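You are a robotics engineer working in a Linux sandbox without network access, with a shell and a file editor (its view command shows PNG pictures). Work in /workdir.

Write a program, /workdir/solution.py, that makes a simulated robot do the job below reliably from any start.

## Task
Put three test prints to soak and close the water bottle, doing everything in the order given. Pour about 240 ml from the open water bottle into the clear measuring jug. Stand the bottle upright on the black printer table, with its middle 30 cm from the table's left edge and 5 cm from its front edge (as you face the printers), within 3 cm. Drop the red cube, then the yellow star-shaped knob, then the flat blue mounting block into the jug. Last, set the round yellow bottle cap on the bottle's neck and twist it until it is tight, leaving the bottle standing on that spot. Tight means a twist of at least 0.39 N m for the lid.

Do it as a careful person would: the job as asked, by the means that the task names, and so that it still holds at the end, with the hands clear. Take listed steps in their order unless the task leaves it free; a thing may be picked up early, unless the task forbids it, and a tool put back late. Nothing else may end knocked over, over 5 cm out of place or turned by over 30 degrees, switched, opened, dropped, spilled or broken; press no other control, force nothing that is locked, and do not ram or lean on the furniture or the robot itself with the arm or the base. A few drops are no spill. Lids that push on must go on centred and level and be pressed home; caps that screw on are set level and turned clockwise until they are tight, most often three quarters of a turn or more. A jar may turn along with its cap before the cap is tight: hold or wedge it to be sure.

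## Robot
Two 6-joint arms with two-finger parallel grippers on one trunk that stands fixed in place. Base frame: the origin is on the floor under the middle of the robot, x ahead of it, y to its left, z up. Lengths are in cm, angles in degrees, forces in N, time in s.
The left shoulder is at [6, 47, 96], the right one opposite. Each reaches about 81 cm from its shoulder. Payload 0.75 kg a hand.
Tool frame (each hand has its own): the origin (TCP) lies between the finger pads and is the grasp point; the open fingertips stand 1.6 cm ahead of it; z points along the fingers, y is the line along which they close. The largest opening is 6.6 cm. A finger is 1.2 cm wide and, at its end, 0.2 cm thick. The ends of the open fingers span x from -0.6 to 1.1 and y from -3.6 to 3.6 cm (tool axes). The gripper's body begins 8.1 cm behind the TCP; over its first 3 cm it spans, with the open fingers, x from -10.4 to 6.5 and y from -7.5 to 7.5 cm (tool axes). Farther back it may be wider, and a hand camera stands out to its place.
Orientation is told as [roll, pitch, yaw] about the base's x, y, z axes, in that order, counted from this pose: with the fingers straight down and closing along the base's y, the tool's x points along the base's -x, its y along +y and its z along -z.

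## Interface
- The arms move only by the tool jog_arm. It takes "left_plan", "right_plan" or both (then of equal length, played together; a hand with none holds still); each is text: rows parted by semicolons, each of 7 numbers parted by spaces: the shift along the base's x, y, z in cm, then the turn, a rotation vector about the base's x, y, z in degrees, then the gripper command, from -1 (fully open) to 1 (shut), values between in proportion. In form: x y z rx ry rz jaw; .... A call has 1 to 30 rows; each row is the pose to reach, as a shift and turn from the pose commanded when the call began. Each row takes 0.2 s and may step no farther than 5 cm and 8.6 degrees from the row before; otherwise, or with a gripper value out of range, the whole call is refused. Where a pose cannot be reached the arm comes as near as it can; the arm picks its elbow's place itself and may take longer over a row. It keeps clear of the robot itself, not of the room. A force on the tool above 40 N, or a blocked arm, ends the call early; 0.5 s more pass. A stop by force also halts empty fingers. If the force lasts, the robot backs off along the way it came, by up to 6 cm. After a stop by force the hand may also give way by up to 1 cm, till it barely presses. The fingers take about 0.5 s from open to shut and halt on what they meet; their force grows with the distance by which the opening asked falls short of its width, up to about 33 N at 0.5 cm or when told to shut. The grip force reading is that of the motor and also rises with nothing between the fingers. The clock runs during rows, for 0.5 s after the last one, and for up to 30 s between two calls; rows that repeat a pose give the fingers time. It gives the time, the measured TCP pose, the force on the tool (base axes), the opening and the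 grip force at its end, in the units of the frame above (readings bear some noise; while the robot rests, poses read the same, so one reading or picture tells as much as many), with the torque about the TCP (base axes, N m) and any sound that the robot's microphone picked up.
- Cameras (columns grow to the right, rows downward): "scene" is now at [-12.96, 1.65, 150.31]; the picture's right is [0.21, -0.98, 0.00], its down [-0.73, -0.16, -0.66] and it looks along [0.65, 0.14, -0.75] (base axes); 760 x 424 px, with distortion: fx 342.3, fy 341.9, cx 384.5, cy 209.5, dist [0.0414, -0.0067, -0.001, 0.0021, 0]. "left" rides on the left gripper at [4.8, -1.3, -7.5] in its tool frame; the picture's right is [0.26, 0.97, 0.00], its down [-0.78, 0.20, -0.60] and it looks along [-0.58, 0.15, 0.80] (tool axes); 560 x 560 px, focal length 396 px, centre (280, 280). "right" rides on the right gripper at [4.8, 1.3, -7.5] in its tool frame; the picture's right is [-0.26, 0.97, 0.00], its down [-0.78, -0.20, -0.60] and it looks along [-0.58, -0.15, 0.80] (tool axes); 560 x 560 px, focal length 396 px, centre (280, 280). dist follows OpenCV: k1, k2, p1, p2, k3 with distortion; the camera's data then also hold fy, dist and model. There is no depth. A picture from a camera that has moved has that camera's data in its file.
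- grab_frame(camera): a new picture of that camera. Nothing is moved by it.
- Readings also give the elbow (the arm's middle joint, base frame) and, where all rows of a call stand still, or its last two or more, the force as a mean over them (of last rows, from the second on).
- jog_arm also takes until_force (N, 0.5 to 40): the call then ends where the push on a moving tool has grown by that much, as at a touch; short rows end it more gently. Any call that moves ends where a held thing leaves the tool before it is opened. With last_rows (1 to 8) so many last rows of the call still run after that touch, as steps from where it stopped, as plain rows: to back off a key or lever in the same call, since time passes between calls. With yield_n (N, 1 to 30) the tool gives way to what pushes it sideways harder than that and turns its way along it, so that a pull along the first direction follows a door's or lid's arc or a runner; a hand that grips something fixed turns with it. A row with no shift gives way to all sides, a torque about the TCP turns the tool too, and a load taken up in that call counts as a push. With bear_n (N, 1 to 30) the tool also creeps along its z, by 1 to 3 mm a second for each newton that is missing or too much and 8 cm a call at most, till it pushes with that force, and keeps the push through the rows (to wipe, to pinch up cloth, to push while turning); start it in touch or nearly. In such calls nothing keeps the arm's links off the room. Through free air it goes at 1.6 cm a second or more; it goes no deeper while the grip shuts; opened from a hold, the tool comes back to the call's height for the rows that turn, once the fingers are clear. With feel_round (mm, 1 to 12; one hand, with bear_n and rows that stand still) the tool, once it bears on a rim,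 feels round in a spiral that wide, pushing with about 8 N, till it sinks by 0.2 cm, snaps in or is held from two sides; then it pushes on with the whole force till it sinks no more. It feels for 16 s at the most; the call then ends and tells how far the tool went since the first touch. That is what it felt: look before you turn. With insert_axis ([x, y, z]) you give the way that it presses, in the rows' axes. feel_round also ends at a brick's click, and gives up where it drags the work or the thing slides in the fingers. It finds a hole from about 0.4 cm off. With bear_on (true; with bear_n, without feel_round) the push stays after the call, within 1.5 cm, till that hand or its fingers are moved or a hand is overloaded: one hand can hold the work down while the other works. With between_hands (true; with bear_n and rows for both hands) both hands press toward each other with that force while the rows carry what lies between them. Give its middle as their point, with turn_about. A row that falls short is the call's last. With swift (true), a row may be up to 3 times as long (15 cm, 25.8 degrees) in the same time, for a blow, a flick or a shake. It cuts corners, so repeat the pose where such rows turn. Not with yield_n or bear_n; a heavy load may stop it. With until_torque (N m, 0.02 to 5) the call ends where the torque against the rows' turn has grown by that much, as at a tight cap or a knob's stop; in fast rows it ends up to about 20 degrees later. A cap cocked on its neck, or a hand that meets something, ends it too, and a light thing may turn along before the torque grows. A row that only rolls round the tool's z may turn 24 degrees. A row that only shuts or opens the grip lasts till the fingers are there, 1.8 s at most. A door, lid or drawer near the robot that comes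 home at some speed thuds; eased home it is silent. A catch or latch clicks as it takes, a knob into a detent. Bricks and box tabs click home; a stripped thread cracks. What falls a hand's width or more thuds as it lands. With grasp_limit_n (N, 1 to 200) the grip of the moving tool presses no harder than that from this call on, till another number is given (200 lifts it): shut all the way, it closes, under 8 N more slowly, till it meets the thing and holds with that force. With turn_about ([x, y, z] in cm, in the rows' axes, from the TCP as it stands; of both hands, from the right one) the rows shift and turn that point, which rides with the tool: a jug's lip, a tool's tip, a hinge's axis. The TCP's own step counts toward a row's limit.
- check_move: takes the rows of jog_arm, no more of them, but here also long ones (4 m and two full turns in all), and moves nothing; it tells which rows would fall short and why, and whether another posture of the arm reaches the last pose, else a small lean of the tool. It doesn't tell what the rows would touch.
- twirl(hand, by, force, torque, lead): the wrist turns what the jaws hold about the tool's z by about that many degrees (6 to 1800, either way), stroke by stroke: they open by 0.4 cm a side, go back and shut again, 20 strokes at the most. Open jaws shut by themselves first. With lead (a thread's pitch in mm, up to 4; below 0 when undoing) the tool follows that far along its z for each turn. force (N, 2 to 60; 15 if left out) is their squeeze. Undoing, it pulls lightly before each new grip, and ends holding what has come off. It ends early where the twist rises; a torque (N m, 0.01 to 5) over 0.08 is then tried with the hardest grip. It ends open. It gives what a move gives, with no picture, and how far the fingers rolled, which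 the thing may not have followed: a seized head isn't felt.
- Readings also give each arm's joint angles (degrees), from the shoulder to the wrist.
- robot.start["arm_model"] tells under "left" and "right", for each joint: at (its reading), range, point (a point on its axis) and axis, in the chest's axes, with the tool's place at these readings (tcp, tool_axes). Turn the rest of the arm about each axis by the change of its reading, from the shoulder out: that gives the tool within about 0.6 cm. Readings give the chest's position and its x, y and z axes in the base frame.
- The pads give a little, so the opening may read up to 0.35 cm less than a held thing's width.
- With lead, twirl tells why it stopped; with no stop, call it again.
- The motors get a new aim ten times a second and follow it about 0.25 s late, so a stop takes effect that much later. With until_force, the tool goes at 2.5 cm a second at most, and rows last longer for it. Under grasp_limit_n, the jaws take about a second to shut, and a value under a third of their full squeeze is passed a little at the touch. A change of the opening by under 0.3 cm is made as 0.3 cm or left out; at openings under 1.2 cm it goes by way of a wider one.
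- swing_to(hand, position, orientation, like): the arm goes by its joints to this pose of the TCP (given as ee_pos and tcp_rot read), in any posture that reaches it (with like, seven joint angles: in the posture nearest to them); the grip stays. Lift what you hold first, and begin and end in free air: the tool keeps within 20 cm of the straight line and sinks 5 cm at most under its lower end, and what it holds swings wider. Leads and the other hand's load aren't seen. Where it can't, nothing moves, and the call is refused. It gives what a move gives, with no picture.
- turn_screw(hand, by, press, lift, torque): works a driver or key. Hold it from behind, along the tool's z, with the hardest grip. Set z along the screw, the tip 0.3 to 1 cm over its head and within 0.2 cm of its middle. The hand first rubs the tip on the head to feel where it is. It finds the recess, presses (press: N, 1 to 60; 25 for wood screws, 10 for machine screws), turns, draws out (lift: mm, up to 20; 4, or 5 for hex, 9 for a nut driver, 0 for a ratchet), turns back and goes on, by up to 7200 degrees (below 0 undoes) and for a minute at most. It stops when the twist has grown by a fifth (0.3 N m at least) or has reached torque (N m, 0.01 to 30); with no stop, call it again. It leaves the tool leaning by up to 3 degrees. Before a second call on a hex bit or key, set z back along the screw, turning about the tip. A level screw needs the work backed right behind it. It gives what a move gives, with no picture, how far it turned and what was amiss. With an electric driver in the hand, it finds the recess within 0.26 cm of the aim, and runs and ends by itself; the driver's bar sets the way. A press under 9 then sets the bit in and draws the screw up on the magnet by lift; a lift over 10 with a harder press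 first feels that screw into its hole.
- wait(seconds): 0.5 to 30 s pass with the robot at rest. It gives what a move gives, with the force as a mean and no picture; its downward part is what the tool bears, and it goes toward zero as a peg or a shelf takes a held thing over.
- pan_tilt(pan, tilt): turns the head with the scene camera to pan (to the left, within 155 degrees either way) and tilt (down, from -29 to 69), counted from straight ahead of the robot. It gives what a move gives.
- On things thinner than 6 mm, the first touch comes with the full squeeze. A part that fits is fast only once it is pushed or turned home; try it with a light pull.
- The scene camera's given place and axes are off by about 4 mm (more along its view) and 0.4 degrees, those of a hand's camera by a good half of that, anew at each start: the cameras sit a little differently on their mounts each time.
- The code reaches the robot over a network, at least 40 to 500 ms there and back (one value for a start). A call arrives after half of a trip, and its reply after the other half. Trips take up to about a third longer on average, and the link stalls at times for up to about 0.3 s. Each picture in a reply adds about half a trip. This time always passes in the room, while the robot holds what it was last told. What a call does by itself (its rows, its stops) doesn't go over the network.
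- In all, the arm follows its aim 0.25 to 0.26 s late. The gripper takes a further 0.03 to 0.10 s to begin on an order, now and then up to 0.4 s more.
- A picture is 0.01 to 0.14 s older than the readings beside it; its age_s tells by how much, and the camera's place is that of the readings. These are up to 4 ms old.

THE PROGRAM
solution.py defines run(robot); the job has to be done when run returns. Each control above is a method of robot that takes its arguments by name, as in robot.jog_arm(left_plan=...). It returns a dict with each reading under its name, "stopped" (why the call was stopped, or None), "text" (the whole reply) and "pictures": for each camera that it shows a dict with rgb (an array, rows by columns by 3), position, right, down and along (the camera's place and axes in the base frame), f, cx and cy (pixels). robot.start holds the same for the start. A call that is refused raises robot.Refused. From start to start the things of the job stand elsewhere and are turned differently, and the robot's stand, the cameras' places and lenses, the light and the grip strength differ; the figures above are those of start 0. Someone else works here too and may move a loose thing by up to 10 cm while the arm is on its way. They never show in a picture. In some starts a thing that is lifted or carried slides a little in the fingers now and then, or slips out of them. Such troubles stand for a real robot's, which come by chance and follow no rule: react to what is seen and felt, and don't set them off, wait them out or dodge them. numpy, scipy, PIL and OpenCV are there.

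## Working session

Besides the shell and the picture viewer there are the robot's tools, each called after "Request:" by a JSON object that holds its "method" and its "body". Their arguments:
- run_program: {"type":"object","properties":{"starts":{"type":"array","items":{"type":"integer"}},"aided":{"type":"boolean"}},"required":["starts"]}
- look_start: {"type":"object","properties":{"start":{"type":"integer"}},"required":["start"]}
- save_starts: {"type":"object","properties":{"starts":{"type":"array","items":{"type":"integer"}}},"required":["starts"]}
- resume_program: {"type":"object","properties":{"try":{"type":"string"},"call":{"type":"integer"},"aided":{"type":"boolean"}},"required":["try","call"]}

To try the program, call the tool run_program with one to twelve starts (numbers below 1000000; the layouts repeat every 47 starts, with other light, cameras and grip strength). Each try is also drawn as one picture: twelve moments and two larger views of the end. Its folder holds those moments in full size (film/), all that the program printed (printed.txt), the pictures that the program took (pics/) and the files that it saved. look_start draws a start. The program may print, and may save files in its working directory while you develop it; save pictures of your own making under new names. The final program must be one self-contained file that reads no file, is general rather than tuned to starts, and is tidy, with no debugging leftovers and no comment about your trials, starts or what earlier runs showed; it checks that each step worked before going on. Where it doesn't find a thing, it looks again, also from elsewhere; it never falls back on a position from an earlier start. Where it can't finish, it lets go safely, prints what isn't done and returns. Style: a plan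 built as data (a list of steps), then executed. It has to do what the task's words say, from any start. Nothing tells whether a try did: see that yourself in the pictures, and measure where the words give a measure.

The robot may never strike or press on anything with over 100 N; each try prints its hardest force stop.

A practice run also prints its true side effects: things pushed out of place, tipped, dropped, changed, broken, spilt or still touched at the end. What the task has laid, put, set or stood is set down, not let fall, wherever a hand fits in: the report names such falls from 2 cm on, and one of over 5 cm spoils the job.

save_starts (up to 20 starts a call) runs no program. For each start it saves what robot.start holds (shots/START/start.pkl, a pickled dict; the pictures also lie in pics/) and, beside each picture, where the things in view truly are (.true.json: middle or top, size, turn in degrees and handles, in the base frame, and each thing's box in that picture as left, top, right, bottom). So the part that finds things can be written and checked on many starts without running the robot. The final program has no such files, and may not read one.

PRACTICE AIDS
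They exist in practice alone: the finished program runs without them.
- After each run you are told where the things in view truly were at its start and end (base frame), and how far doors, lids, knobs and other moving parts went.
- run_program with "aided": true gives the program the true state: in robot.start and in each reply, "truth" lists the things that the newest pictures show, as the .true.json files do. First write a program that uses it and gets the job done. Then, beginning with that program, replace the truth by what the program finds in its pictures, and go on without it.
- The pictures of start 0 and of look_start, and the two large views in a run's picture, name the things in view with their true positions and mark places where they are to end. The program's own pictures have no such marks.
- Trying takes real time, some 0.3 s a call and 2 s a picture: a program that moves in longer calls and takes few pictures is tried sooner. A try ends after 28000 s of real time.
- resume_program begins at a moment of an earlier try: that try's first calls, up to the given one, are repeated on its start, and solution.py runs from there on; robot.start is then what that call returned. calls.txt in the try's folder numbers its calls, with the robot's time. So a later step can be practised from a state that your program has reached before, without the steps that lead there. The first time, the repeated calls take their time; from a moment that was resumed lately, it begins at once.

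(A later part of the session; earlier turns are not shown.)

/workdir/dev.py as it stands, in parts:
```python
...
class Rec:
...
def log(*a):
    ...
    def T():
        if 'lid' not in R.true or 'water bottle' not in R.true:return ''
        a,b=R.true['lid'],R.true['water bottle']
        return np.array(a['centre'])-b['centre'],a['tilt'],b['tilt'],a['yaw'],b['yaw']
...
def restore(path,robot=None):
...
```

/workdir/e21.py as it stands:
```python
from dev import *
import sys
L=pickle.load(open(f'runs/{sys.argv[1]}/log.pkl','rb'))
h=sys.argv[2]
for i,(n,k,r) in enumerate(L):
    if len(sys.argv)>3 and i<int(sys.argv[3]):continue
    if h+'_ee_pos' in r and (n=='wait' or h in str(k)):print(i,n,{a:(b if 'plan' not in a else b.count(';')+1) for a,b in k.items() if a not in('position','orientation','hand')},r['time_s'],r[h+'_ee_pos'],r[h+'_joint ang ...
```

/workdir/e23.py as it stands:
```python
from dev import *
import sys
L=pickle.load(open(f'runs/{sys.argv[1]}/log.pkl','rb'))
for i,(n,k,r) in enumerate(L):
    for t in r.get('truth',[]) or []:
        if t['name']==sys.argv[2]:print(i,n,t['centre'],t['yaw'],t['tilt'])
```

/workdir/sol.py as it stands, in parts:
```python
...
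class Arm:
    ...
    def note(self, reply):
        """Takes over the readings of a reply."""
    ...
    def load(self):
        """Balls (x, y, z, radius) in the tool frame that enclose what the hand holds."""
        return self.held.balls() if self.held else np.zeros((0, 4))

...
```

```bash
cd /workdir; for s in 33 37; do echo "#### $s"; grep -v "found\|support\|opening\|cap in hand\|slid\|check\|search\|== done" runs/039_start$s/o.txt | cut -c1-150; done; python3 e21.py 039_start17 right 262 | head -22 | cut -c1-200; python3 e21.py 039_start17 left 236 | head -12 | cut -c1-200; python3 e23.py 039_start17 'water bottle' | tail -12
```

```text
#### 33
57 corner [30.4 19.7 76.01] 0.00
61 pick cap right [1.58 35.7 71.96 0. 1.8 0. 0. ] [-0.03 0. 0. ] 0 0.96
66 at [-0.03 -0.13 -0.03] [-0.2 -1.6 4.7]
74 down 17.50 45 [0.13 0.09 0.02] [-11. -8.4 10.9]
77 lies [0.2 0.07 0. ] 0.91
86 bottle 40 8 2.37 [-0.39 -0.22 0. ] 0.39
102 pour 25 20.10 1.15
118 tilt [80. 80.13 0. 240. ] [] [0.54 -0.93 20.68]
122 tilt [84.13 84.01 46.8 193.2 ] [321.46] [0.34 -0.9 19.69]
126 tilt [88.01 88.16 141.19 98.81] [321.46 319.53] [0.28 -0.9 18.95]
130 tilt [91.75 91.9 204.12 26.6 ] [321.46 319.53 300.26] [0.08 -0.96 18.2 ]
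134 tilt [93.32 92.99 231.26 8.74] [321.46 319.53 300.26 306.87] [0.15 -1.06 17.91]
138 tilt [93.47 93.59 239.07 0.93] [321.46 319.53 300.26 306.87 303.59] [0.07 -1.02 17.83]
141 poured 239.07 241.02
156 stood 20 1.65 [0.17 0.19 -0. ] 1.12 [-3.3 -9.5 9.7]
170 pick cube left [44.88 151.88 80.9 10.85 1.8 0.64 0.61] [0. 0. 0.] 1 1.00
175 at [0.1 -0.02 0.13] [18. -17.6 -2.6]
MOVED 176 jog_arm printed cube (43.70 5.60 77.50) (43.40 4.90 77.60) 2
178 drop 180 90 10.00 0.00 1.21
189 floats cube [0.25 0.15] 0.30
193 pick knob right [2.74 91.26 55.74 0. 1.8 0. 0. ] [0.07 0.01 0. ] 0 0.91
197 at [-0.02 0. 0.09] [-10.1 -7.4 4.7]
200 drop 90 60 11.50 0.00 1.14
211 floats knob [0.08 0.16] 0.26
215 pick mount right [3.56 90. 89.97 2.06 1.8 0. -0.7 ] [0. 0.07 0. ] 0 0.99
221 at [-0.11 0.05 -0.11] [-2.3 0.1 5.1]
224 drop 90 50 14.50 0.00 1.28
235 floats mount [0. 0.12] 0.22
242 bottle -25 14 2.67 [-0.38 -0.02 0. ] 0.61
253 pick cap right [0.74 20. 90. 0. 1.8 0. 0. ] [-0.02 -0.05 0. ] 0 0.90
257 at [0. -0.04 -0. ] [3.4 0.7 4.9]
266 top [0. 0.07 0. ] 0.57
272 hook [-0.22 -0.08 -0.24] ([-0.6 -0.4 11.1] 28 2 73.00 139.00)
273 hook [0.1 0.02 0.61] ([0. -0.1 11.3] 1 4 71.00 138.00)
274 hook [0.14 0.24 0.81] ([-0.2 -0.2 11.3] 2 3 71.00 138.00)
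281 top [0.16 0.18 0. ] 0.88
287 gripped [-0.05 0.09 0. ] 3.04 ([0. 0.2 10.7] 0 1 15.00 90.00)
STOP 289 jog_arm stopped in row 21 (right hand): the torque grew by the amount asked; the commanded pose is now the measured one
289 twisted 270.45 True -0.58 3.04 ([-0.1 0. 10.3] 0 0 105.00 90.00)
290 twisted 271.04 False 0.30 3.04 ([-0.1 0. 10.3] 0 0 104.00 90.00)
291 twisted 274.14 False 0.61 3.04 ([-0.1 0. 10.3] 0 0 101.00 90.00)
all steps are done
#### 37
56 corner [30.4 19.7 75.84] 0.00
60 pick cap right [1.25 44.33 79.18 0. 1.8 0. 0. ] [0.05 -0.05 0. ] 0 0.92
64 at [0.07 -0. -0.03] [-6.1 -7.5 4.1]
74 down 17.50 45 [0.27 0.24 0.23] [6.1 4.2 13.3]
77 lies [0.25 0.37 0. ] 0.91
86 bottle 20 8 2.47 [-0.38 -0.15 0. ] 0.37
100 pour 10 20.10 1.32
116 tilt [80. 80.35 68.7 171.3 ] [425.09] [0.47 -0.77 21.05]
120 tilt [84.35 87.08 139.31 69.43] [425.09 342.57] [-0.21 -0.64 19.59]
123 label not recognised
124 tilt [89.49 89.93 206.05 33.95] [425.09 342.57 343.61] [-0.28 -0.63 18.91]
128 tilt [91.54 91.16 239.07 0.93] [425.09 342.57 343.61 350.78] [-0.13 -0.76 18.68]
131 poured 239.07 241.02
145 stood 40 1.48 [0.04 -0.56 -0.03] 0.40 [-3.7 -7.2 9. ]
MOVED 147 jog_arm water bottle (35.20 -10.40 86.80) (35.80 -10.80 86.60) 0
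158 pick cube right [25.9 33.5 43.91 0. 1. -0.7 0. ] [0.02 -0.02 0. ] 0 0.98
164 at [-0.01 -0.01 -0.06] [1.8 -0.9 -5.9]
167 drop 30 60 13.00 0.00 1.62
178 floats cube [0. 0.15] 0.17
182 pick knob right [2.89 92.72 53.57 0. 1.8 0. 0. ] [0.07 -0.08 0. ] 0 0.92
188 at [-0.01 0.13 0.13] [2.6 2.4 4.8]
191 drop 90 60 11.50 0.00 1.24
202 floats knob [0.14 0.13] 0.22
206 pick mount right [4.04 90. 90.12 4.44 1.8 0. 0. ] [-0.01 -0.04 0. ] 0 1.00
210 at [-0.05 0.08 -0.09] [4.2 2.6 5.2]
213 drop 90 50 14.50 0.00 1.33
224 floats mount [0. 0.09] 0.25
231 bottle -45 8 2.67 [0.25 -0.04 0. ] 0.49
242 pick cap right [0.74 -20. 90. 0. 1.8 0. 0. ] [0. 0.03 0. ] 0 0.89
247 at [0.01 0.11 0.1 ] [4.3 2.9 6. ]
256 top [0.53 -0.32 0. ] 0.66
263 hook [-0.07 -0.33 -0.32] ([-0.4 -0.5 11. ] 27 2 115.00 18.00)
264 hook [0.06 0.21 0.62] ([0. 0.1 11.3] 1 4 112.00 17.00)
265 hook [0.13 0.21 0.85] ([-0.1 -0.1 11.2] 1 3 112.00 17.00)
272 top [0.06 0.11 0. ] 0.97
278 gripped [0.11 0.01 -0.04] 3.00 ([0.1 0.1 10.6] 0 1 112.00 16.00)
STOP 280 jog_arm stopped in row 21 (right hand): the torque grew by the amount asked; the commanded pose is now the measured one
280 twisted 268.05 True -0.50 2.98 ([0. -0.1 10.3] 0 0 -158.00 15.00)
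281 twisted 268.73 False 0.40 2.98 ([0. -0.1 10.3] 0 0 -159.00 15.00)
282 twisted 271.99 False 0.59 2.98 ([0. -0.1 10.3] 0 0 -162.00 15.00)
283 twisted 275.54 False 0.71 2.98 ([0.1 0. 10.3] 0 0 -164.00 15.00)
all steps are done
262 wait {'seconds': 0.5} 495.6 [36.6, -9.49, 101.51] [50.2, 7.0, 0.0, 94.3, 1.9, 50.6, -160.2] 3.02 [12.4, 13.4, 2.6] 
265 jog_arm {'right_plan': 10} 499.2 [38.53, -7.35, 99.41] [50.3, 14.0, 0.0, 88.2, 1.0, 51.2, -160.2] 3.02 [-11.5, -13.6, -4.9] 
266 jog_arm {'right_plan': 6} 501.1 [39.27, -6.54, 99.07] [49.9, 16.0, 0.0, 86.3, 2.2, 50.7, -160.6] 3.02 [-9.7, -10.7, -1.6] 
267 wait {'seconds': 0.5} 502.4 [39.3, -6.52, 99.09] [49.9, 16.0, 0.0, 86.2, 2.2, 50.7, -160.6] 3.02 [-8.5, -9.8, -0.9] 
268 jog_arm {'right_plan': 3} 503.8 [39.32, -6.57, 99.08] [49.9, 16.0, 0.0, 86.3, 2.0, 50.6, -160.6] 3.02 [8.1, 7.9, -1.4] 
269 jog_arm {'right_plan': 3} 505.1 [39.21, -6.7, 98.78] [49.9, 15.9, 0.0, 86.8, 2.0, 50.5, -160.6] 3.02 [13.6, 15.4, 2.8] 
270 jog_arm {'right_plan': 9} 507.7 [39.77, -5.82, 98.76] [50.2, 18.1, 0.0, 83.5, 1.6, 52.0, -160.0] 3.02 [-11.6, -16.4, -5.6] 
271 jog_arm {'right_plan': 21} 512.6 [40.58, -4.58, 98.66] [50.4, 45.1, 0.0, 34.0, 1.2, 101.5, -159.6] 3.02 [-21.8, -25.3, -11.4] 
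272 jog_arm {'right_plan': 6} 514.6 [40.44, -5.04, 98.66] [49.9, 43.4, 0.0, 37.2, 2.2, 100.1, -160.7] 3.02 [16.7, 20.6, 7.0] 
273 jog_arm {'right_plan': 4} 517.2 [40.43, -5.05, 98.66] [49.9, 43.4, 0.0, 37.2, 2.1, 100.1, -160.7] 5.54 [2.4, 2.5, 1.5] 
275 jog_arm {'right_plan': 4} 520.5 [40.42, -5.05, 98.65] [49.9, 43.4, 0.0, 37.3, 2.1, 100.1, -160.7] 5.54 [2.0, 0.8, 0.5] 
276 wait {'seconds': 0.5} 521.8 [40.42, -5.06, 98.64] [49.9, 43.4, 0.0, 37.3, 2.1, 100.1, -160.7] 5.54 [1.2, 1.2, 0.0] 
277 jog_arm {'right_plan': 4} 523.5 [40.41, -5.05, 98.47] [49.9, 43.3, 0.0, 37.6, 2.1, 99.8, -160.7] 6.59 [14.6, 17.3, 7.2] 
278 jog_arm {'right_plan': 28} 530.0 [23.76, -31.7, 115.83] [40.6, -28.0, 0.0, 98.3, 0.1, 98.0, -24.1] 6.59 [7.3, 7.3, 9.6] 
279 jog_arm {'right_plan': 6} 532.1 [19.35, -36.39, 112.25] [37.9, -40.6, 0.0, 112.6, 0.5, 97.9, 8.4] 6.59 [8.4, 4.4, 9.5] 
280 wait {'seconds': 0.5} 533.3 [19.3, -36.38, 112.23] [38.1, -40.6, 0.0, 112.7, 0.4, 97.9, 8.8] 6.59 [7.7, 3.3, 9.2] 
286 wait {'seconds': 0.5} 553.4 [19.17, -36.46, 112.1] [38.3, -40.9, 0.0, 113.0, 0.3, 97.9, 8.8] 6.59 [3.8, 1.5, 1.9] 
289 wait {'seconds': 0.5} 557.9 [19.16, -36.47, 112.1] [38.3, -40.9, 0.0, 113.0, 0.3, 97.9, 8.8] 6.59 [2.7, 1.4, 0.7] 
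292 wait {'seconds': 0.5} 562.9 [19.15, -36.48, 112.11] [38.3, -40.9, 0.0, 113.0, 0.3, 97.9, 8.9] 6.59 [2.2, 2.1, 0.5] 
295 wait {'seconds': 0.5} 569.9 [19.15, -36.49, 112.14] [38.3, -41.0, 0.0, 113.1, 0.3, 97.9, 8.9] 6.59 [1.7, 0.8, 0.4] 
298 wait {'seconds': 0.5} 573.5 [19.15, -36.49, 112.15] [38.3, -41.0, 0.0, 113.1, 0.3, 97.9, 8.9] 6.59 [1.9, 1.0, 1.2] 
301 wait {'seconds': 0.5} 577.3 [19.14, -36.5, 112.15] [38.3, -41.0, 0.0, 113.1, 0.3, 97.9, 8.9] 6.59 [1.5, 0.6, 0.8] 
236 wait {'seconds': 0.5} 453.1 [33.61, -0.29, 91.28] [71.6, 29.2, 0.0, 114.6, -133.4, 51.2, 153.1] 6.59 [0.0, 2.1, 4.9] 
241 jog_arm {'left_plan': 7} 457.0 [41.25, -4.52, 92.68] [65.2, 37.3, 0.0, 96.0, -131.7, 44.4, 147.3] 6.59 [-7.8, 14.9, 4.5] 
242 wait {'seconds': 0.5} 458.3 [41.32, -4.5, 92.7] [65.2, 37.3, 0.0, 95.9, -131.8, 44.3, 147.3] 6.59 [-6.7, 9.5, 4.7] 
243 jog_arm {'left_plan': 3} 459.6 [41.35, -4.51, 92.68] [65.1, 37.3, 0.0, 95.9, -132.0, 44.1, 147.0] 6.59 [5.9, -14.4, -9.3] 
244 jog_arm {'left_plan': 3} 461.0 [41.38, -4.36, 93.08] [65.0, 36.9, 0.0, 96.2, -132.0, 44.5, 147.5] 6.59 [7.0, -12.7, -7.8] 
245 jog_arm {'left_plan': 10} 463.8 [41.27, -4.38, 85.93] [65.2, 46.9, 0.0, 94.6, -137.4, 50.9, 155.2] 6.59 [-5.5, 13.2, 7.9] 
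248 wait {'seconds': 0.5} 470.6 [41.28, -4.5, 86.02] [65.3, 47.0, 0.0, 94.3, -137.4, 51.1, 155.3] 6.59 [-2.6, 7.5, 6.4] 
251 wait {'seconds': 0.5} 474.3 [41.29, -4.52, 86.01] [65.3, 47.1, 0.0, 94.2, -137.5, 51.2, 155.3] 6.59 [-1.9, 4.7, 5.6] 
253 wait {'seconds': 0.5} 477.5 [41.29, -4.52, 85.99] [65.3, 47.2, 0.0, 94.2, -137.5, 51.2, 155.3] 6.59 [-1.3, 3.9, 5.3] 
262 wait {'seconds': 0.5} 495.6 [41.28, -4.5, 85.84] [65.3, 47.4, 0.0, 94.1, -137.5, 51.3, 155.3] 6.59 [0.2, 2.9, 3.0] 
267 wait {'seconds': 0.5} 502.4 [41.27, -4.54, 85.76] [65.3, 47.4, 0.0, 94.1, -137.5, 51.3, 155.4] 6.59 [-0.3, 1.5, 3.1] 
274 jog_arm {'left_plan': 4, 'grasp_limit_n': 200} 519.0 [41.08, -4.64, 85.72] [65.5, 47.5, 0.0, 94.1, -137.6, 51.4, 155.4] 5.1 [-0.9, 0.8, 0.6] 
366 jog_arm [38.4, -4.5, 86.9] 110.0 0
367 jog_arm [38.3, -4.5, 86.9] 110.0 0
368 jog_arm [38.4, -4.5, 86.9] 110.0 0
369 jog_arm [38.3, -4.4, 86.9] 110.0 0
370 jog_arm [38.3, -4.4, 86.8] 110.0 0
371 jog_arm [38.4, -4.4, 86.6] 110.0 0
372 jog_arm [38.4, -4.4, 86.6] 110.0 0
373 jog_arm [38.4, -4.4, 86.6] 110.0 0
374 jog_arm [38.4, -4.4, 86.6] 110.0 0
375 grab_frame [38.4, -4.4, 86.6] 110.0 0
376 grab_frame [38.4, -4.4, 86.6] 110.0 0
377 grab_frame [38.4, -4.4, 86.6] 110.0 0
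```

```bash
cd /workdir; cat > e33.py <<'P'
from dev import *
import sys
L=pickle.load(open(f'runs/{sys.argv[1]}/log.pkl','rb'))
a,b=int(sys.argv[2]),int(sys.argv[3]);last=None
for i in range(a,min(b,len(L))):
    n,k,r=L[i];T={t['name']:t for t in r.get('truth') or []}
    if 'water bottle' not in T:continue
    B=T['water bottle'];C=T.get('lid')
    s=f"B {B['centre']} t{B['tilt']} y{B['yaw']:.0f}"+(f"  C-B {np.array(C['centre'])-B['centre']} t{C['tilt']} y{C['yaw']:.0f}" if C else '')
    if s!=last:print(i,n[:4],[x[0] for x in k if 'plan' in x],s,r.get('right_width'),r.get('left_width'),r.get('right_contact_force'))
    last=s
P
python3 e33.py 039_start33 262 290; echo; python3 e33.py 039_start37 252 281;echo; python3 e33.py 039_start37 141 150; echo; python3 e33.py 039_start41 256 279; python3 - <<'P'
import pickle
L=pickle.load(open('/workdir/runs/039_start33/log.pkl','rb'))
print([t for t in L[273][2]['truth'] if t['name'] in('lid','water bottle')])
P
```

```text
262 jog_ ['r'] B [35.1, -10.0, 86.6] t0 y139  C-B [ 1.9 -3.5 19.3] t36 y43 3.06 6.6 [11.9, 11.2, 5.3]
263 jog_ ['r'] B [35.1, -10.0, 86.6] t0 y139  C-B [-3.2 -4.1 14. ] t29 y73 3.06 6.6 [0.6, 0.9, 4.7]
264 wait [] B [35.1, -10.0, 86.6] t0 y139  C-B [-3.2 -4.1 13.9] t29 y73 3.06 6.6 [0.7, 0.6, 3.9]
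267 jog_ ['r'] B [35.1, -10.0, 86.6] t0 y139  C-B [-1.1 -1.8 12. ] t28 y74 3.06 6.6 [-9.1, -10.8, -3.7]
268 jog_ ['r'] B [35.1, -10.0, 86.6] t0 y139  C-B [-0.7 -0.8 11.4] t28 y73 3.06 6.6 [-8.4, -11.6, -3.9]
270 jog_ ['r'] B [35.1, -10.0, 86.6] t0 y139  C-B [-0.7 -0.9 11.8] t29 y74 3.06 6.6 [10.1, 12.6, 1.4]
271 jog_ ['r'] B [35.1, -10.0, 86.6] t0 y139  C-B [-0.8 -1.1 11.5] t28 y73 3.06 6.6 [2.1, 2.7, 6.4]
272 jog_ ['r'] B [35.4, -9.7, 86.7] t2 y139  C-B [-0.6 -0.4 11.1] t28 y73 3.06 6.6 [-8.9, -12.7, -3.5]
273 jog_ ['r'] B [35.5, -9.5, 86.8] t4 y138  C-B [ 0.  -0.1 11.3] t1 y71 3.06 6.6 [-12.8, -15.6, 1.2]
274 jog_ ['r'] B [35.4, -9.6, 86.7] t3 y138  C-B [-0.2 -0.2 11.3] t2 y71 3.06 6.6 [11.0, 13.5, 13.3]
275 jog_ ['r'] B [35.2, -10.2, 86.6] t0 y88  C-B [ 0.   0.  10.7] t0 y14 5.46 6.6 [5.5, 6.1, 5.8]
276 jog_ ['l'] B [35.3, -9.9, 86.7] t0 y90  C-B [ 0.   0.1 10.6] t0 y15 5.46 5.22 [5.2, 5.8, 4.7]
283 wait [] B [35.3, -9.9, 86.7] t0 y90  C-B [-0.1  0.1 10.6] t0 y15 5.46 5.22 [1.5, 3.5, 6.2]
285 jog_ ['r'] B [35.2, -9.9, 86.7] t0 y90  C-B [ 0.   0.1 10.6] t0 y15 5.46 5.22 [5.0, 6.2, -2.8]
286 jog_ ['r'] B [35.2, -9.9, 86.7] t0 y90  C-B [ 0.   0.1 10.7] t0 y16 3.04 5.22 [3.5, 4.9, 0.3]
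287 jog_ ['r'] B [35.3, -9.9, 86.7] t1 y90  C-B [ 0.   0.2 10.7] t0 y15 3.04 5.22 [13.6, 16.2, 4.3]
288 jog_ ['r'] B [35.1, -10.1, 86.8] t0 y90  C-B [ 0.   0.  10.5] t0 y-148 3.04 5.22 [-3.9, -6.1, -3.1]
289 jog_ ['r'] B [35.2, -10.0, 86.9] t0 y90  C-B [-0.1  0.  10.3] t0 y105 3.04 5.22 [1.3, 3.9, 1.9]

252 jog_ ['r'] B [35.8, -10.8, 86.6] t0 y18  C-B [ 2.  -5.1 13.8] t25 y44 3.03 6.6 [13.1, 12.0, 5.3]
253 jog_ ['r'] B [35.8, -10.8, 86.6] t0 y18  C-B [-3.7 -3.6 13.8] t29 y116 3.03 6.6 [10.0, 12.7, 3.8]
254 wait [] B [35.8, -10.8, 86.6] t0 y18  C-B [-3.8 -3.6 13.8] t29 y117 3.03 6.6 [8.1, 11.3, 2.8]
257 jog_ ['r'] B [35.8, -10.8, 86.6] t0 y18  C-B [-1.5 -1.6 11.9] t28 y115 3.03 6.6 [-10.4, -11.5, -2.6]
258 jog_ ['r'] B [35.8, -10.8, 86.6] t0 y18  C-B [-0.6 -0.8 11.5] t28 y115 3.03 6.6 [-8.4, -10.0, -1.8]
260 jog_ ['r'] B [35.8, -10.8, 86.6] t0 y18  C-B [-0.8 -0.6 11.6] t28 y115 3.03 6.6 [11.3, 11.7, 0.4]
261 jog_ ['r'] B [35.8, -10.8, 86.6] t0 y18  C-B [-1.  -0.9 11.5] t28 y115 3.03 6.6 [10.2, 13.6, 3.0]
262 jog_ ['r'] B [35.8, -10.8, 86.6] t0 y18  C-B [-0.8 -0.9 11.4] t28 y115 3.03 6.6 [-4.7, -3.1, 2.4]
263 jog_ ['r'] B [36.1, -10.5, 86.7] t2 y18  C-B [-0.4 -0.5 11. ] t27 y115 3.03 6.6 [-9.6, -12.7, 0.1]
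264 jog_ ['r'] B [36.2, -10.2, 86.8] t4 y17  C-B [ 0.   0.1 11.3] t1 y112 3.03 6.6 [-12.4, -15.1, 1.7]
265 jog_ ['r'] B [36.0, -10.4, 86.8] t3 y17  C-B [-0.1 -0.1 11.2] t1 y112 3.03 6.6 [3.5, 4.7, 9.9]
266 jog_ ['r'] B [35.8, -10.7, 86.6] t0 y16  C-B [ 0.   0.  10.7] t0 y112 5.54 6.6 [-0.5, -1.0, 2.0]
267 jog_ ['l'] B [35.8, -10.7, 86.7] t0 y16  C-B [ 0.1  0.  10.6] t0 y112 5.54 5.25 [-1.7, -1.9, 2.3]
268 jog_ ['r'] B [35.8, -10.7, 86.7] t0 y16  C-B [ 0.   0.  10.6] t0 y112 5.54 5.24 [-2.2, -2.1, 1.8]
278 jog_ ['r'] B [35.8, -10.7, 86.7] t1 y16  C-B [ 0.1  0.1 10.6] t0 y112 3.0 5.24 [3.7, 3.6, 11.1]
279 jog_ ['r'] B [35.9, -10.7, 86.7] t1 y16  C-B [ 0.1  0.1 10.5] t1 y-52 2.98 5.24 [-5.8, -5.6, 2.8]
280 jog_ ['r'] B [35.9, -10.6, 86.7] t0 y15  C-B [ 0.  -0.1 10.3] t0 y-158 2.98 5.24 [-2.0, -2.6, -0.2]

141 jog_ ['r'] B [35.1, -10.3, 87.9] t5 y19 5.29 6.6 [-4.4, -8.8, 8.2]
142 wait [] B [35.2, -10.3, 87.9] t5 y19 5.29 6.6 [-4.1, -8.3, 8.7]
144 jog_ ['r'] B [35.0, -10.3, 86.8] t5 y18 5.29 6.6 [-3.9, -7.9, 9.4]
145 wait [] B [35.0, -10.2, 86.8] t5 y19 5.28 6.6 [-3.7, -7.2, 9.0]
146 jog_ ['r'] B [35.2, -10.4, 86.8] t4 y18 6.58 6.6 [-3.4, -3.6, 8.3]
147 jog_ ['r'] B [35.8, -10.8, 86.6] t0 y18 6.58 6.6 [6.6, 9.4, -12.8]

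256 grab [] B [34.7, -16.2, 86.6] t0 y141  C-B [-3.4 -3.7 14.2] t29 y100 None None None
258 jog_ ['r'] B [34.7, -16.2, 86.6] t0 y141  C-B [-1.3 -1.5 11.5] t27 y101 3.03 6.6 [-8.8, -9.4, -3.3]
259 jog_ ['r'] B [34.7, -16.2, 86.6] t0 y141  C-B [-0.6 -0.8 11.5] t28 y100 3.03 6.6 [-8.8, -9.7, -4.0]
260 wait [] B [34.7, -16.2, 86.6] t0 y141  C-B [-0.5 -0.7 11.5] t28 y100 3.03 6.6 [-8.3, -7.7, -2.5]
261 jog_ ['r'] B [34.7, -16.2, 86.6] t0 y141  C-B [-0.7 -0.8 12. ] t29 y101 3.03 6.6 [9.2, 9.6, 2.2]
262 jog_ ['r'] B [34.7, -16.2, 86.6] t0 y141  C-B [-0.9 -0.8 11.3] t28 y100 3.03 6.6 [3.0, 1.3, 7.1]
263 jog_ ['r'] B [34.8, -16.0, 86.7] t1 y141  C-B [ 0.  -0.2 10.9] t28 y101 3.03 6.6 [-10.2, -9.8, -3.8]
264 jog_ ['r'] B [34.9, -16.1, 86.7] t1 y141  C-B [ 0.4  0.3 10.8] t29 y107 3.15 6.6 [-12.2, -13.6, -5.9]
265 jog_ ['r'] B [34.6, -16.1, 86.7] t1 y141  C-B [ 0.2  0.3 10.7] t30 y108 3.15 6.6 [12.5, 14.5, 6.1]
266 jog_ ['r'] B [34.7, -16.2, 86.6] t0 y141  C-B [ 0.3  0.2 10.8] t29 y103 5.55 6.6 [11.0, 12.1, 3.6]
267 jog_ ['l'] B [34.6, -16.3, 86.7] t1 y141  C-B [ 0.1  0.1 10.6] t1 y100 5.55 5.19 [9.8, 11.6, 2.4]
268 jog_ ['r'] B [34.6, -16.3, 86.7] t0 y141  C-B [ 0.1  0.  10.6] t0 y100 5.55 5.19 [8.5, 10.3, 2.4]
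269 jog_ ['r'] B [34.6, -16.3, 86.7] t0 y141  C-B [ 0.   0.  10.6] t0 y100 5.55 5.19 [-1.7, -1.2, -9.4]
275 jog_ ['r'] B [34.6, -16.3, 86.7] t1 y141  C-B [ 0.   0.2 10.6] t1 y100 3.0 5.19 [7.0, 7.4, 12.8]
276 jog_ ['r'] B [34.6, -16.2, 86.7] t1 y141  C-B [ 0.   0.1 10.6] t1 y100 3.0 5.19 [7.9, 6.6, 18.1]
277 jog_ ['r'] B [34.7, -16.2, 86.7] t1 y141  C-B [ 0.1  0.1 10.5] t1 y-63 3.0 5.19 [-1.7, -4.2, 6.3]
278 jog_ ['r'] B [34.7, -16.2, 86.7] t0 y141  C-B [ 0.  -0.1 10.3] t1 y-154 3.0 5.19 [-1.5, 1.4, -0.2]
[{'name': 'water bottle', 'centre': [35.5, -9.5, 86.8], 'size': [6.4, 6.4, 21.3], 'yaw': 138.0, 'tilt': 4, 'foot_top_z': [75.9, 97.6]}, {'name': 'lid', 'centre': [35.5, -9.6, 98.1], 'size': [3.2, 3.2, 1.3], 'yaw': 71.0, 'tilt': 1, 'foot_top_z': [97.4, 98.7]}]
```

```bash
cd /workdir; grep "slid\|label\|tilt" runs/039_start37/o.txt | cut -c1-110; python3 - <<'P'
from dev import *
L=pickle.load(open('runs/039_start37/log.pkl','rb'))
J=restore('039_start37/state77.pkl' if os.path.exists('runs/039_start37/state77.pkl') else '039_start37/state78.pkl');a=J.right
for i in range(90,148):
    n,k,r=L[i]
    T={t['name']:t for t in r.get('truth') or []}
    if 'right_ee_pos' in r and 'water bottle' in T:
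        a.note(r);tcp,ax=a.pose;B=T['water bottle']
        print(i,n[:4],ax.T@(np.array(B['centre'])-tcp),'tilt',B['tilt'],'tool x tilt',round(np.degrees(np.arccos(abs(ax[2,0]))),1),r['right_width'],r['right_finger_force'])
P
ls runs/039_start37/pics | sed -n '20,60p' | tr '\n' ' '
```

```text
97 slid [-0.02 0.03 -0.01 -0.41 -1.08 -0.43] 39 61
106 slid [0.53 -0.3 -0.48 5.79 1.58 3.34] 12 42
115 slid [0.22 -0.04 -0.08 1.55 1.38 2.77] 9 43
116 tilt [80. 80.35 68.7 171.3 ] [425.09] [0.47 -0.77 21.05]
119 slid [-0.04 0. -0.01 0.16 -1.42 -0.37] 13 33
120 tilt [84.35 87.08 139.31 69.43] [425.09 342.57] [-0.21 -0.64 19.59]
123 label not recognised
124 tilt [89.49 89.93 206.05 33.95] [425.09 342.57 343.61] [-0.28 -0.63 18.91]
127 slid [0.03 -0. -0.03 0.22 -0.82 0.01] 12 27
128 tilt [91.54 91.16 239.07 0.93] [425.09 342.57 343.61 350.78] [-0.13 -0.76 18.68]
135 slid [0.36 -0.05 -0.11 2.21 3. 5.28] 19 51
140 slid [0.15 -0.45 -0.3 10.39 -0.6 6.79] 8 42
143 slid [0.22 -0.14 -0.05 4.02 1.86 5.84] 13 31
90 jog_ [6.04 0.4  0.24] tilt 0 tool x tilt 7.8 6.6 0.1
91 wait [6.06 0.38 0.2 ] tilt 0 tool x tilt 7.8 6.6 0.2
92 jog_ [-1.27  0.41 -0.83] tilt 0 tool x tilt 8.0 6.6 0.0
93 jog_ [-1.33  0.56 -0.9 ] tilt 0 tool x tilt 7.9 5.29 19.9
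95 jog_ [-1.29  0.62 -0.94] tilt 1 tool x tilt 9.5 5.29 20.5
96 jog_ [-1.27  0.64 -0.95] tilt 1 tool x tilt 8.1 5.29 20.2
101 jog_ [-1.25  0.57 -1.03] tilt 1 tool x tilt 8.6 5.29 19.9
105 jog_ [-1.66  0.13 -1.05] tilt 64 tool x tilt 65.4 5.33 20.5
107 jog_ [-1.67  0.18 -1.  ] tilt 70 tool x tilt 70.1 5.33 21.2
108 wait [-1.71  0.15 -1.09] tilt 70 tool x tilt 70.2 5.33 20.5
113 jog_ [-1.68  0.08 -1.01] tilt 83 tool x tilt 83.3 5.33 20.7
114 wait [-1.69 -0.   -1.11] tilt 83 tool x tilt 83.4 5.33 21.0
117 jog_ [-1.7  -0.01 -1.1 ] tilt 87 tool x tilt 87.3 5.31 20.3
118 wait [-1.72  0.   -1.09] tilt 87 tool x tilt 87.5 5.31 20.1
121 jog_ [-1.65 -0.01 -1.11] tilt 89 tool x tilt 89.8 5.31 20.4
122 wait [-1.68  0.02 -1.  ] tilt 90 tool x tilt 89.6 5.29 20.3
125 jog_ [-1.64 -0.03 -1.05] tilt 91 tool x tilt 88.1 5.29 20.0
126 wait [-1.68 -0.01 -1.05] tilt 91 tool x tilt 88.1 5.29 19.6
129 jog_ [-1.7   0.22 -1.01] tilt 67 tool x tilt 67.4 5.29 20.1
130 jog_ [-1.25  0.47 -1.05] tilt 0 tool x tilt 8.9 5.29 19.9
132 jog_ [-1.21  0.47 -1.  ] tilt 0 tool x tilt 8.8 5.29 19.3
133 jog_ [-1.23  0.53 -0.98] tilt 1 tool x tilt 8.8 5.29 19.3
134 jog_ [-1.22  0.52 -1.  ] tilt 0 tool x tilt 8.6 5.29 19.3
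139 jog_ [-1.32  0.55 -0.67] tilt 6 tool x tilt 6.8 5.29 19.9
141 jog_ [-1.27  0.59 -0.73] tilt 5 tool x tilt 10.3 5.29 19.7
142 wait [-1.28  0.51 -0.74] tilt 5 tool x tilt 10.2 5.29 20.1
144 jog_ [-1.34  0.54 -0.68] tilt 5 tool x tilt 7.8 5.29 19.6
145 wait [-1.37  0.57 -0.63] tilt 5 tool x tilt 7.8 5.28 19.4
146 jog_ [-1.32  0.21 -0.63] tilt 4 tool x tilt 7.6 6.58 0.1
147 jog_ [6.61 0.34 0.46] tilt 0 tool x tilt 7.8 6.58 0.1
028_left.png 031_left.json 031_left.png 035_left.json 035_left.png 041_right.json 041_right.png 045_right.json 045_right.png 049_right.json 049_right.png 053_right.json 053_right.png 057_right.json 057_right.png 061_right.json 061_right.png 064_right.json 064_right.png 068_right.json 068_right.png 074_right.json 074_right.png 095_right.json 095_right.png 106_right.json 106_right.png 107_scene.json 107_scene.png 108_left.json 108_left.png 109_right.json 109_right.png 114_right.json 114_right.png 118_right.json 118_right.png 119_scene.json 119_scene.png 120_left.json 120_left.png 
```

```bash
cd /workdir; cat mont.py | head -20; grep -n "right" runs/039_start37/calls.txt | grep grab | sed -n '12,30p'; ls runs/039_start37/pics/*right.png | xargs -n1 basename | tr '\n' ' '
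```

```text
import sys,cv2,numpy as np
def mont(files,cols,out,scale=1,crop=None):
    ims=[]
    for f in files:
        im=cv2.imread(f) if isinstance(f,str) else f
        if crop: im=im[crop[1]:crop[3],crop[0]:crop[2]]
        im=cv2.resize(im,None,fx=scale,fy=scale,interpolation=cv2.INTER_CUBIC if scale>1 else cv2.INTER_AREA)
        ims.append(im)
    h=max(i.shape[0] for i in ims);w=max(i.shape[1] for i in ims)
    rows=(len(ims)+cols-1)//cols
    M=np.zeros((rows*h,cols*w,3),np.uint8)
    for k,im in enumerate(ims):
        M[k//cols*h:k//cols*h+im.shape[0],k%cols*w:k%cols*w+im.shape[1]]=im
    cv2.imwrite(out,M)
if __name__=='__main__':
    mont(sys.argv[4:],int(sys.argv[1]),sys.argv[3],float(sys.argv[2]))
000_right.png 041_right.png 045_right.png 049_right.png 053_right.png 057_right.png 061_right.png 064_right.png 068_right.png 074_right.png 095_right.png 106_right.png 109_right.png 114_right.png 118_right.png 121_right.png 125_right.png 127_right.png 132_right.png 137_right.png 141_right.png 146_right.png 151_right.png 160_right.png 163_right.png 165_right.png 168_right.png 180_right.png 184_right.png 199_right.png 204_right.png 210_right.png 224_right.png 229_right.png 235_right.png 247_right.png 252_right.png 257_right.png 264_right.png 272_right.png 282_right.png 286_right.png 287_right.png 304_right.png 327_right.png 
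```

```bash
cd /workdir/runs/039_start37/pics; python3 /workdir/mont.py 3 0.75 /workdir/v/a.png 114_right.png 118_right.png 127_right.png 141_right.png 160_right.png 165_right.png
```

```text
(no output)
```

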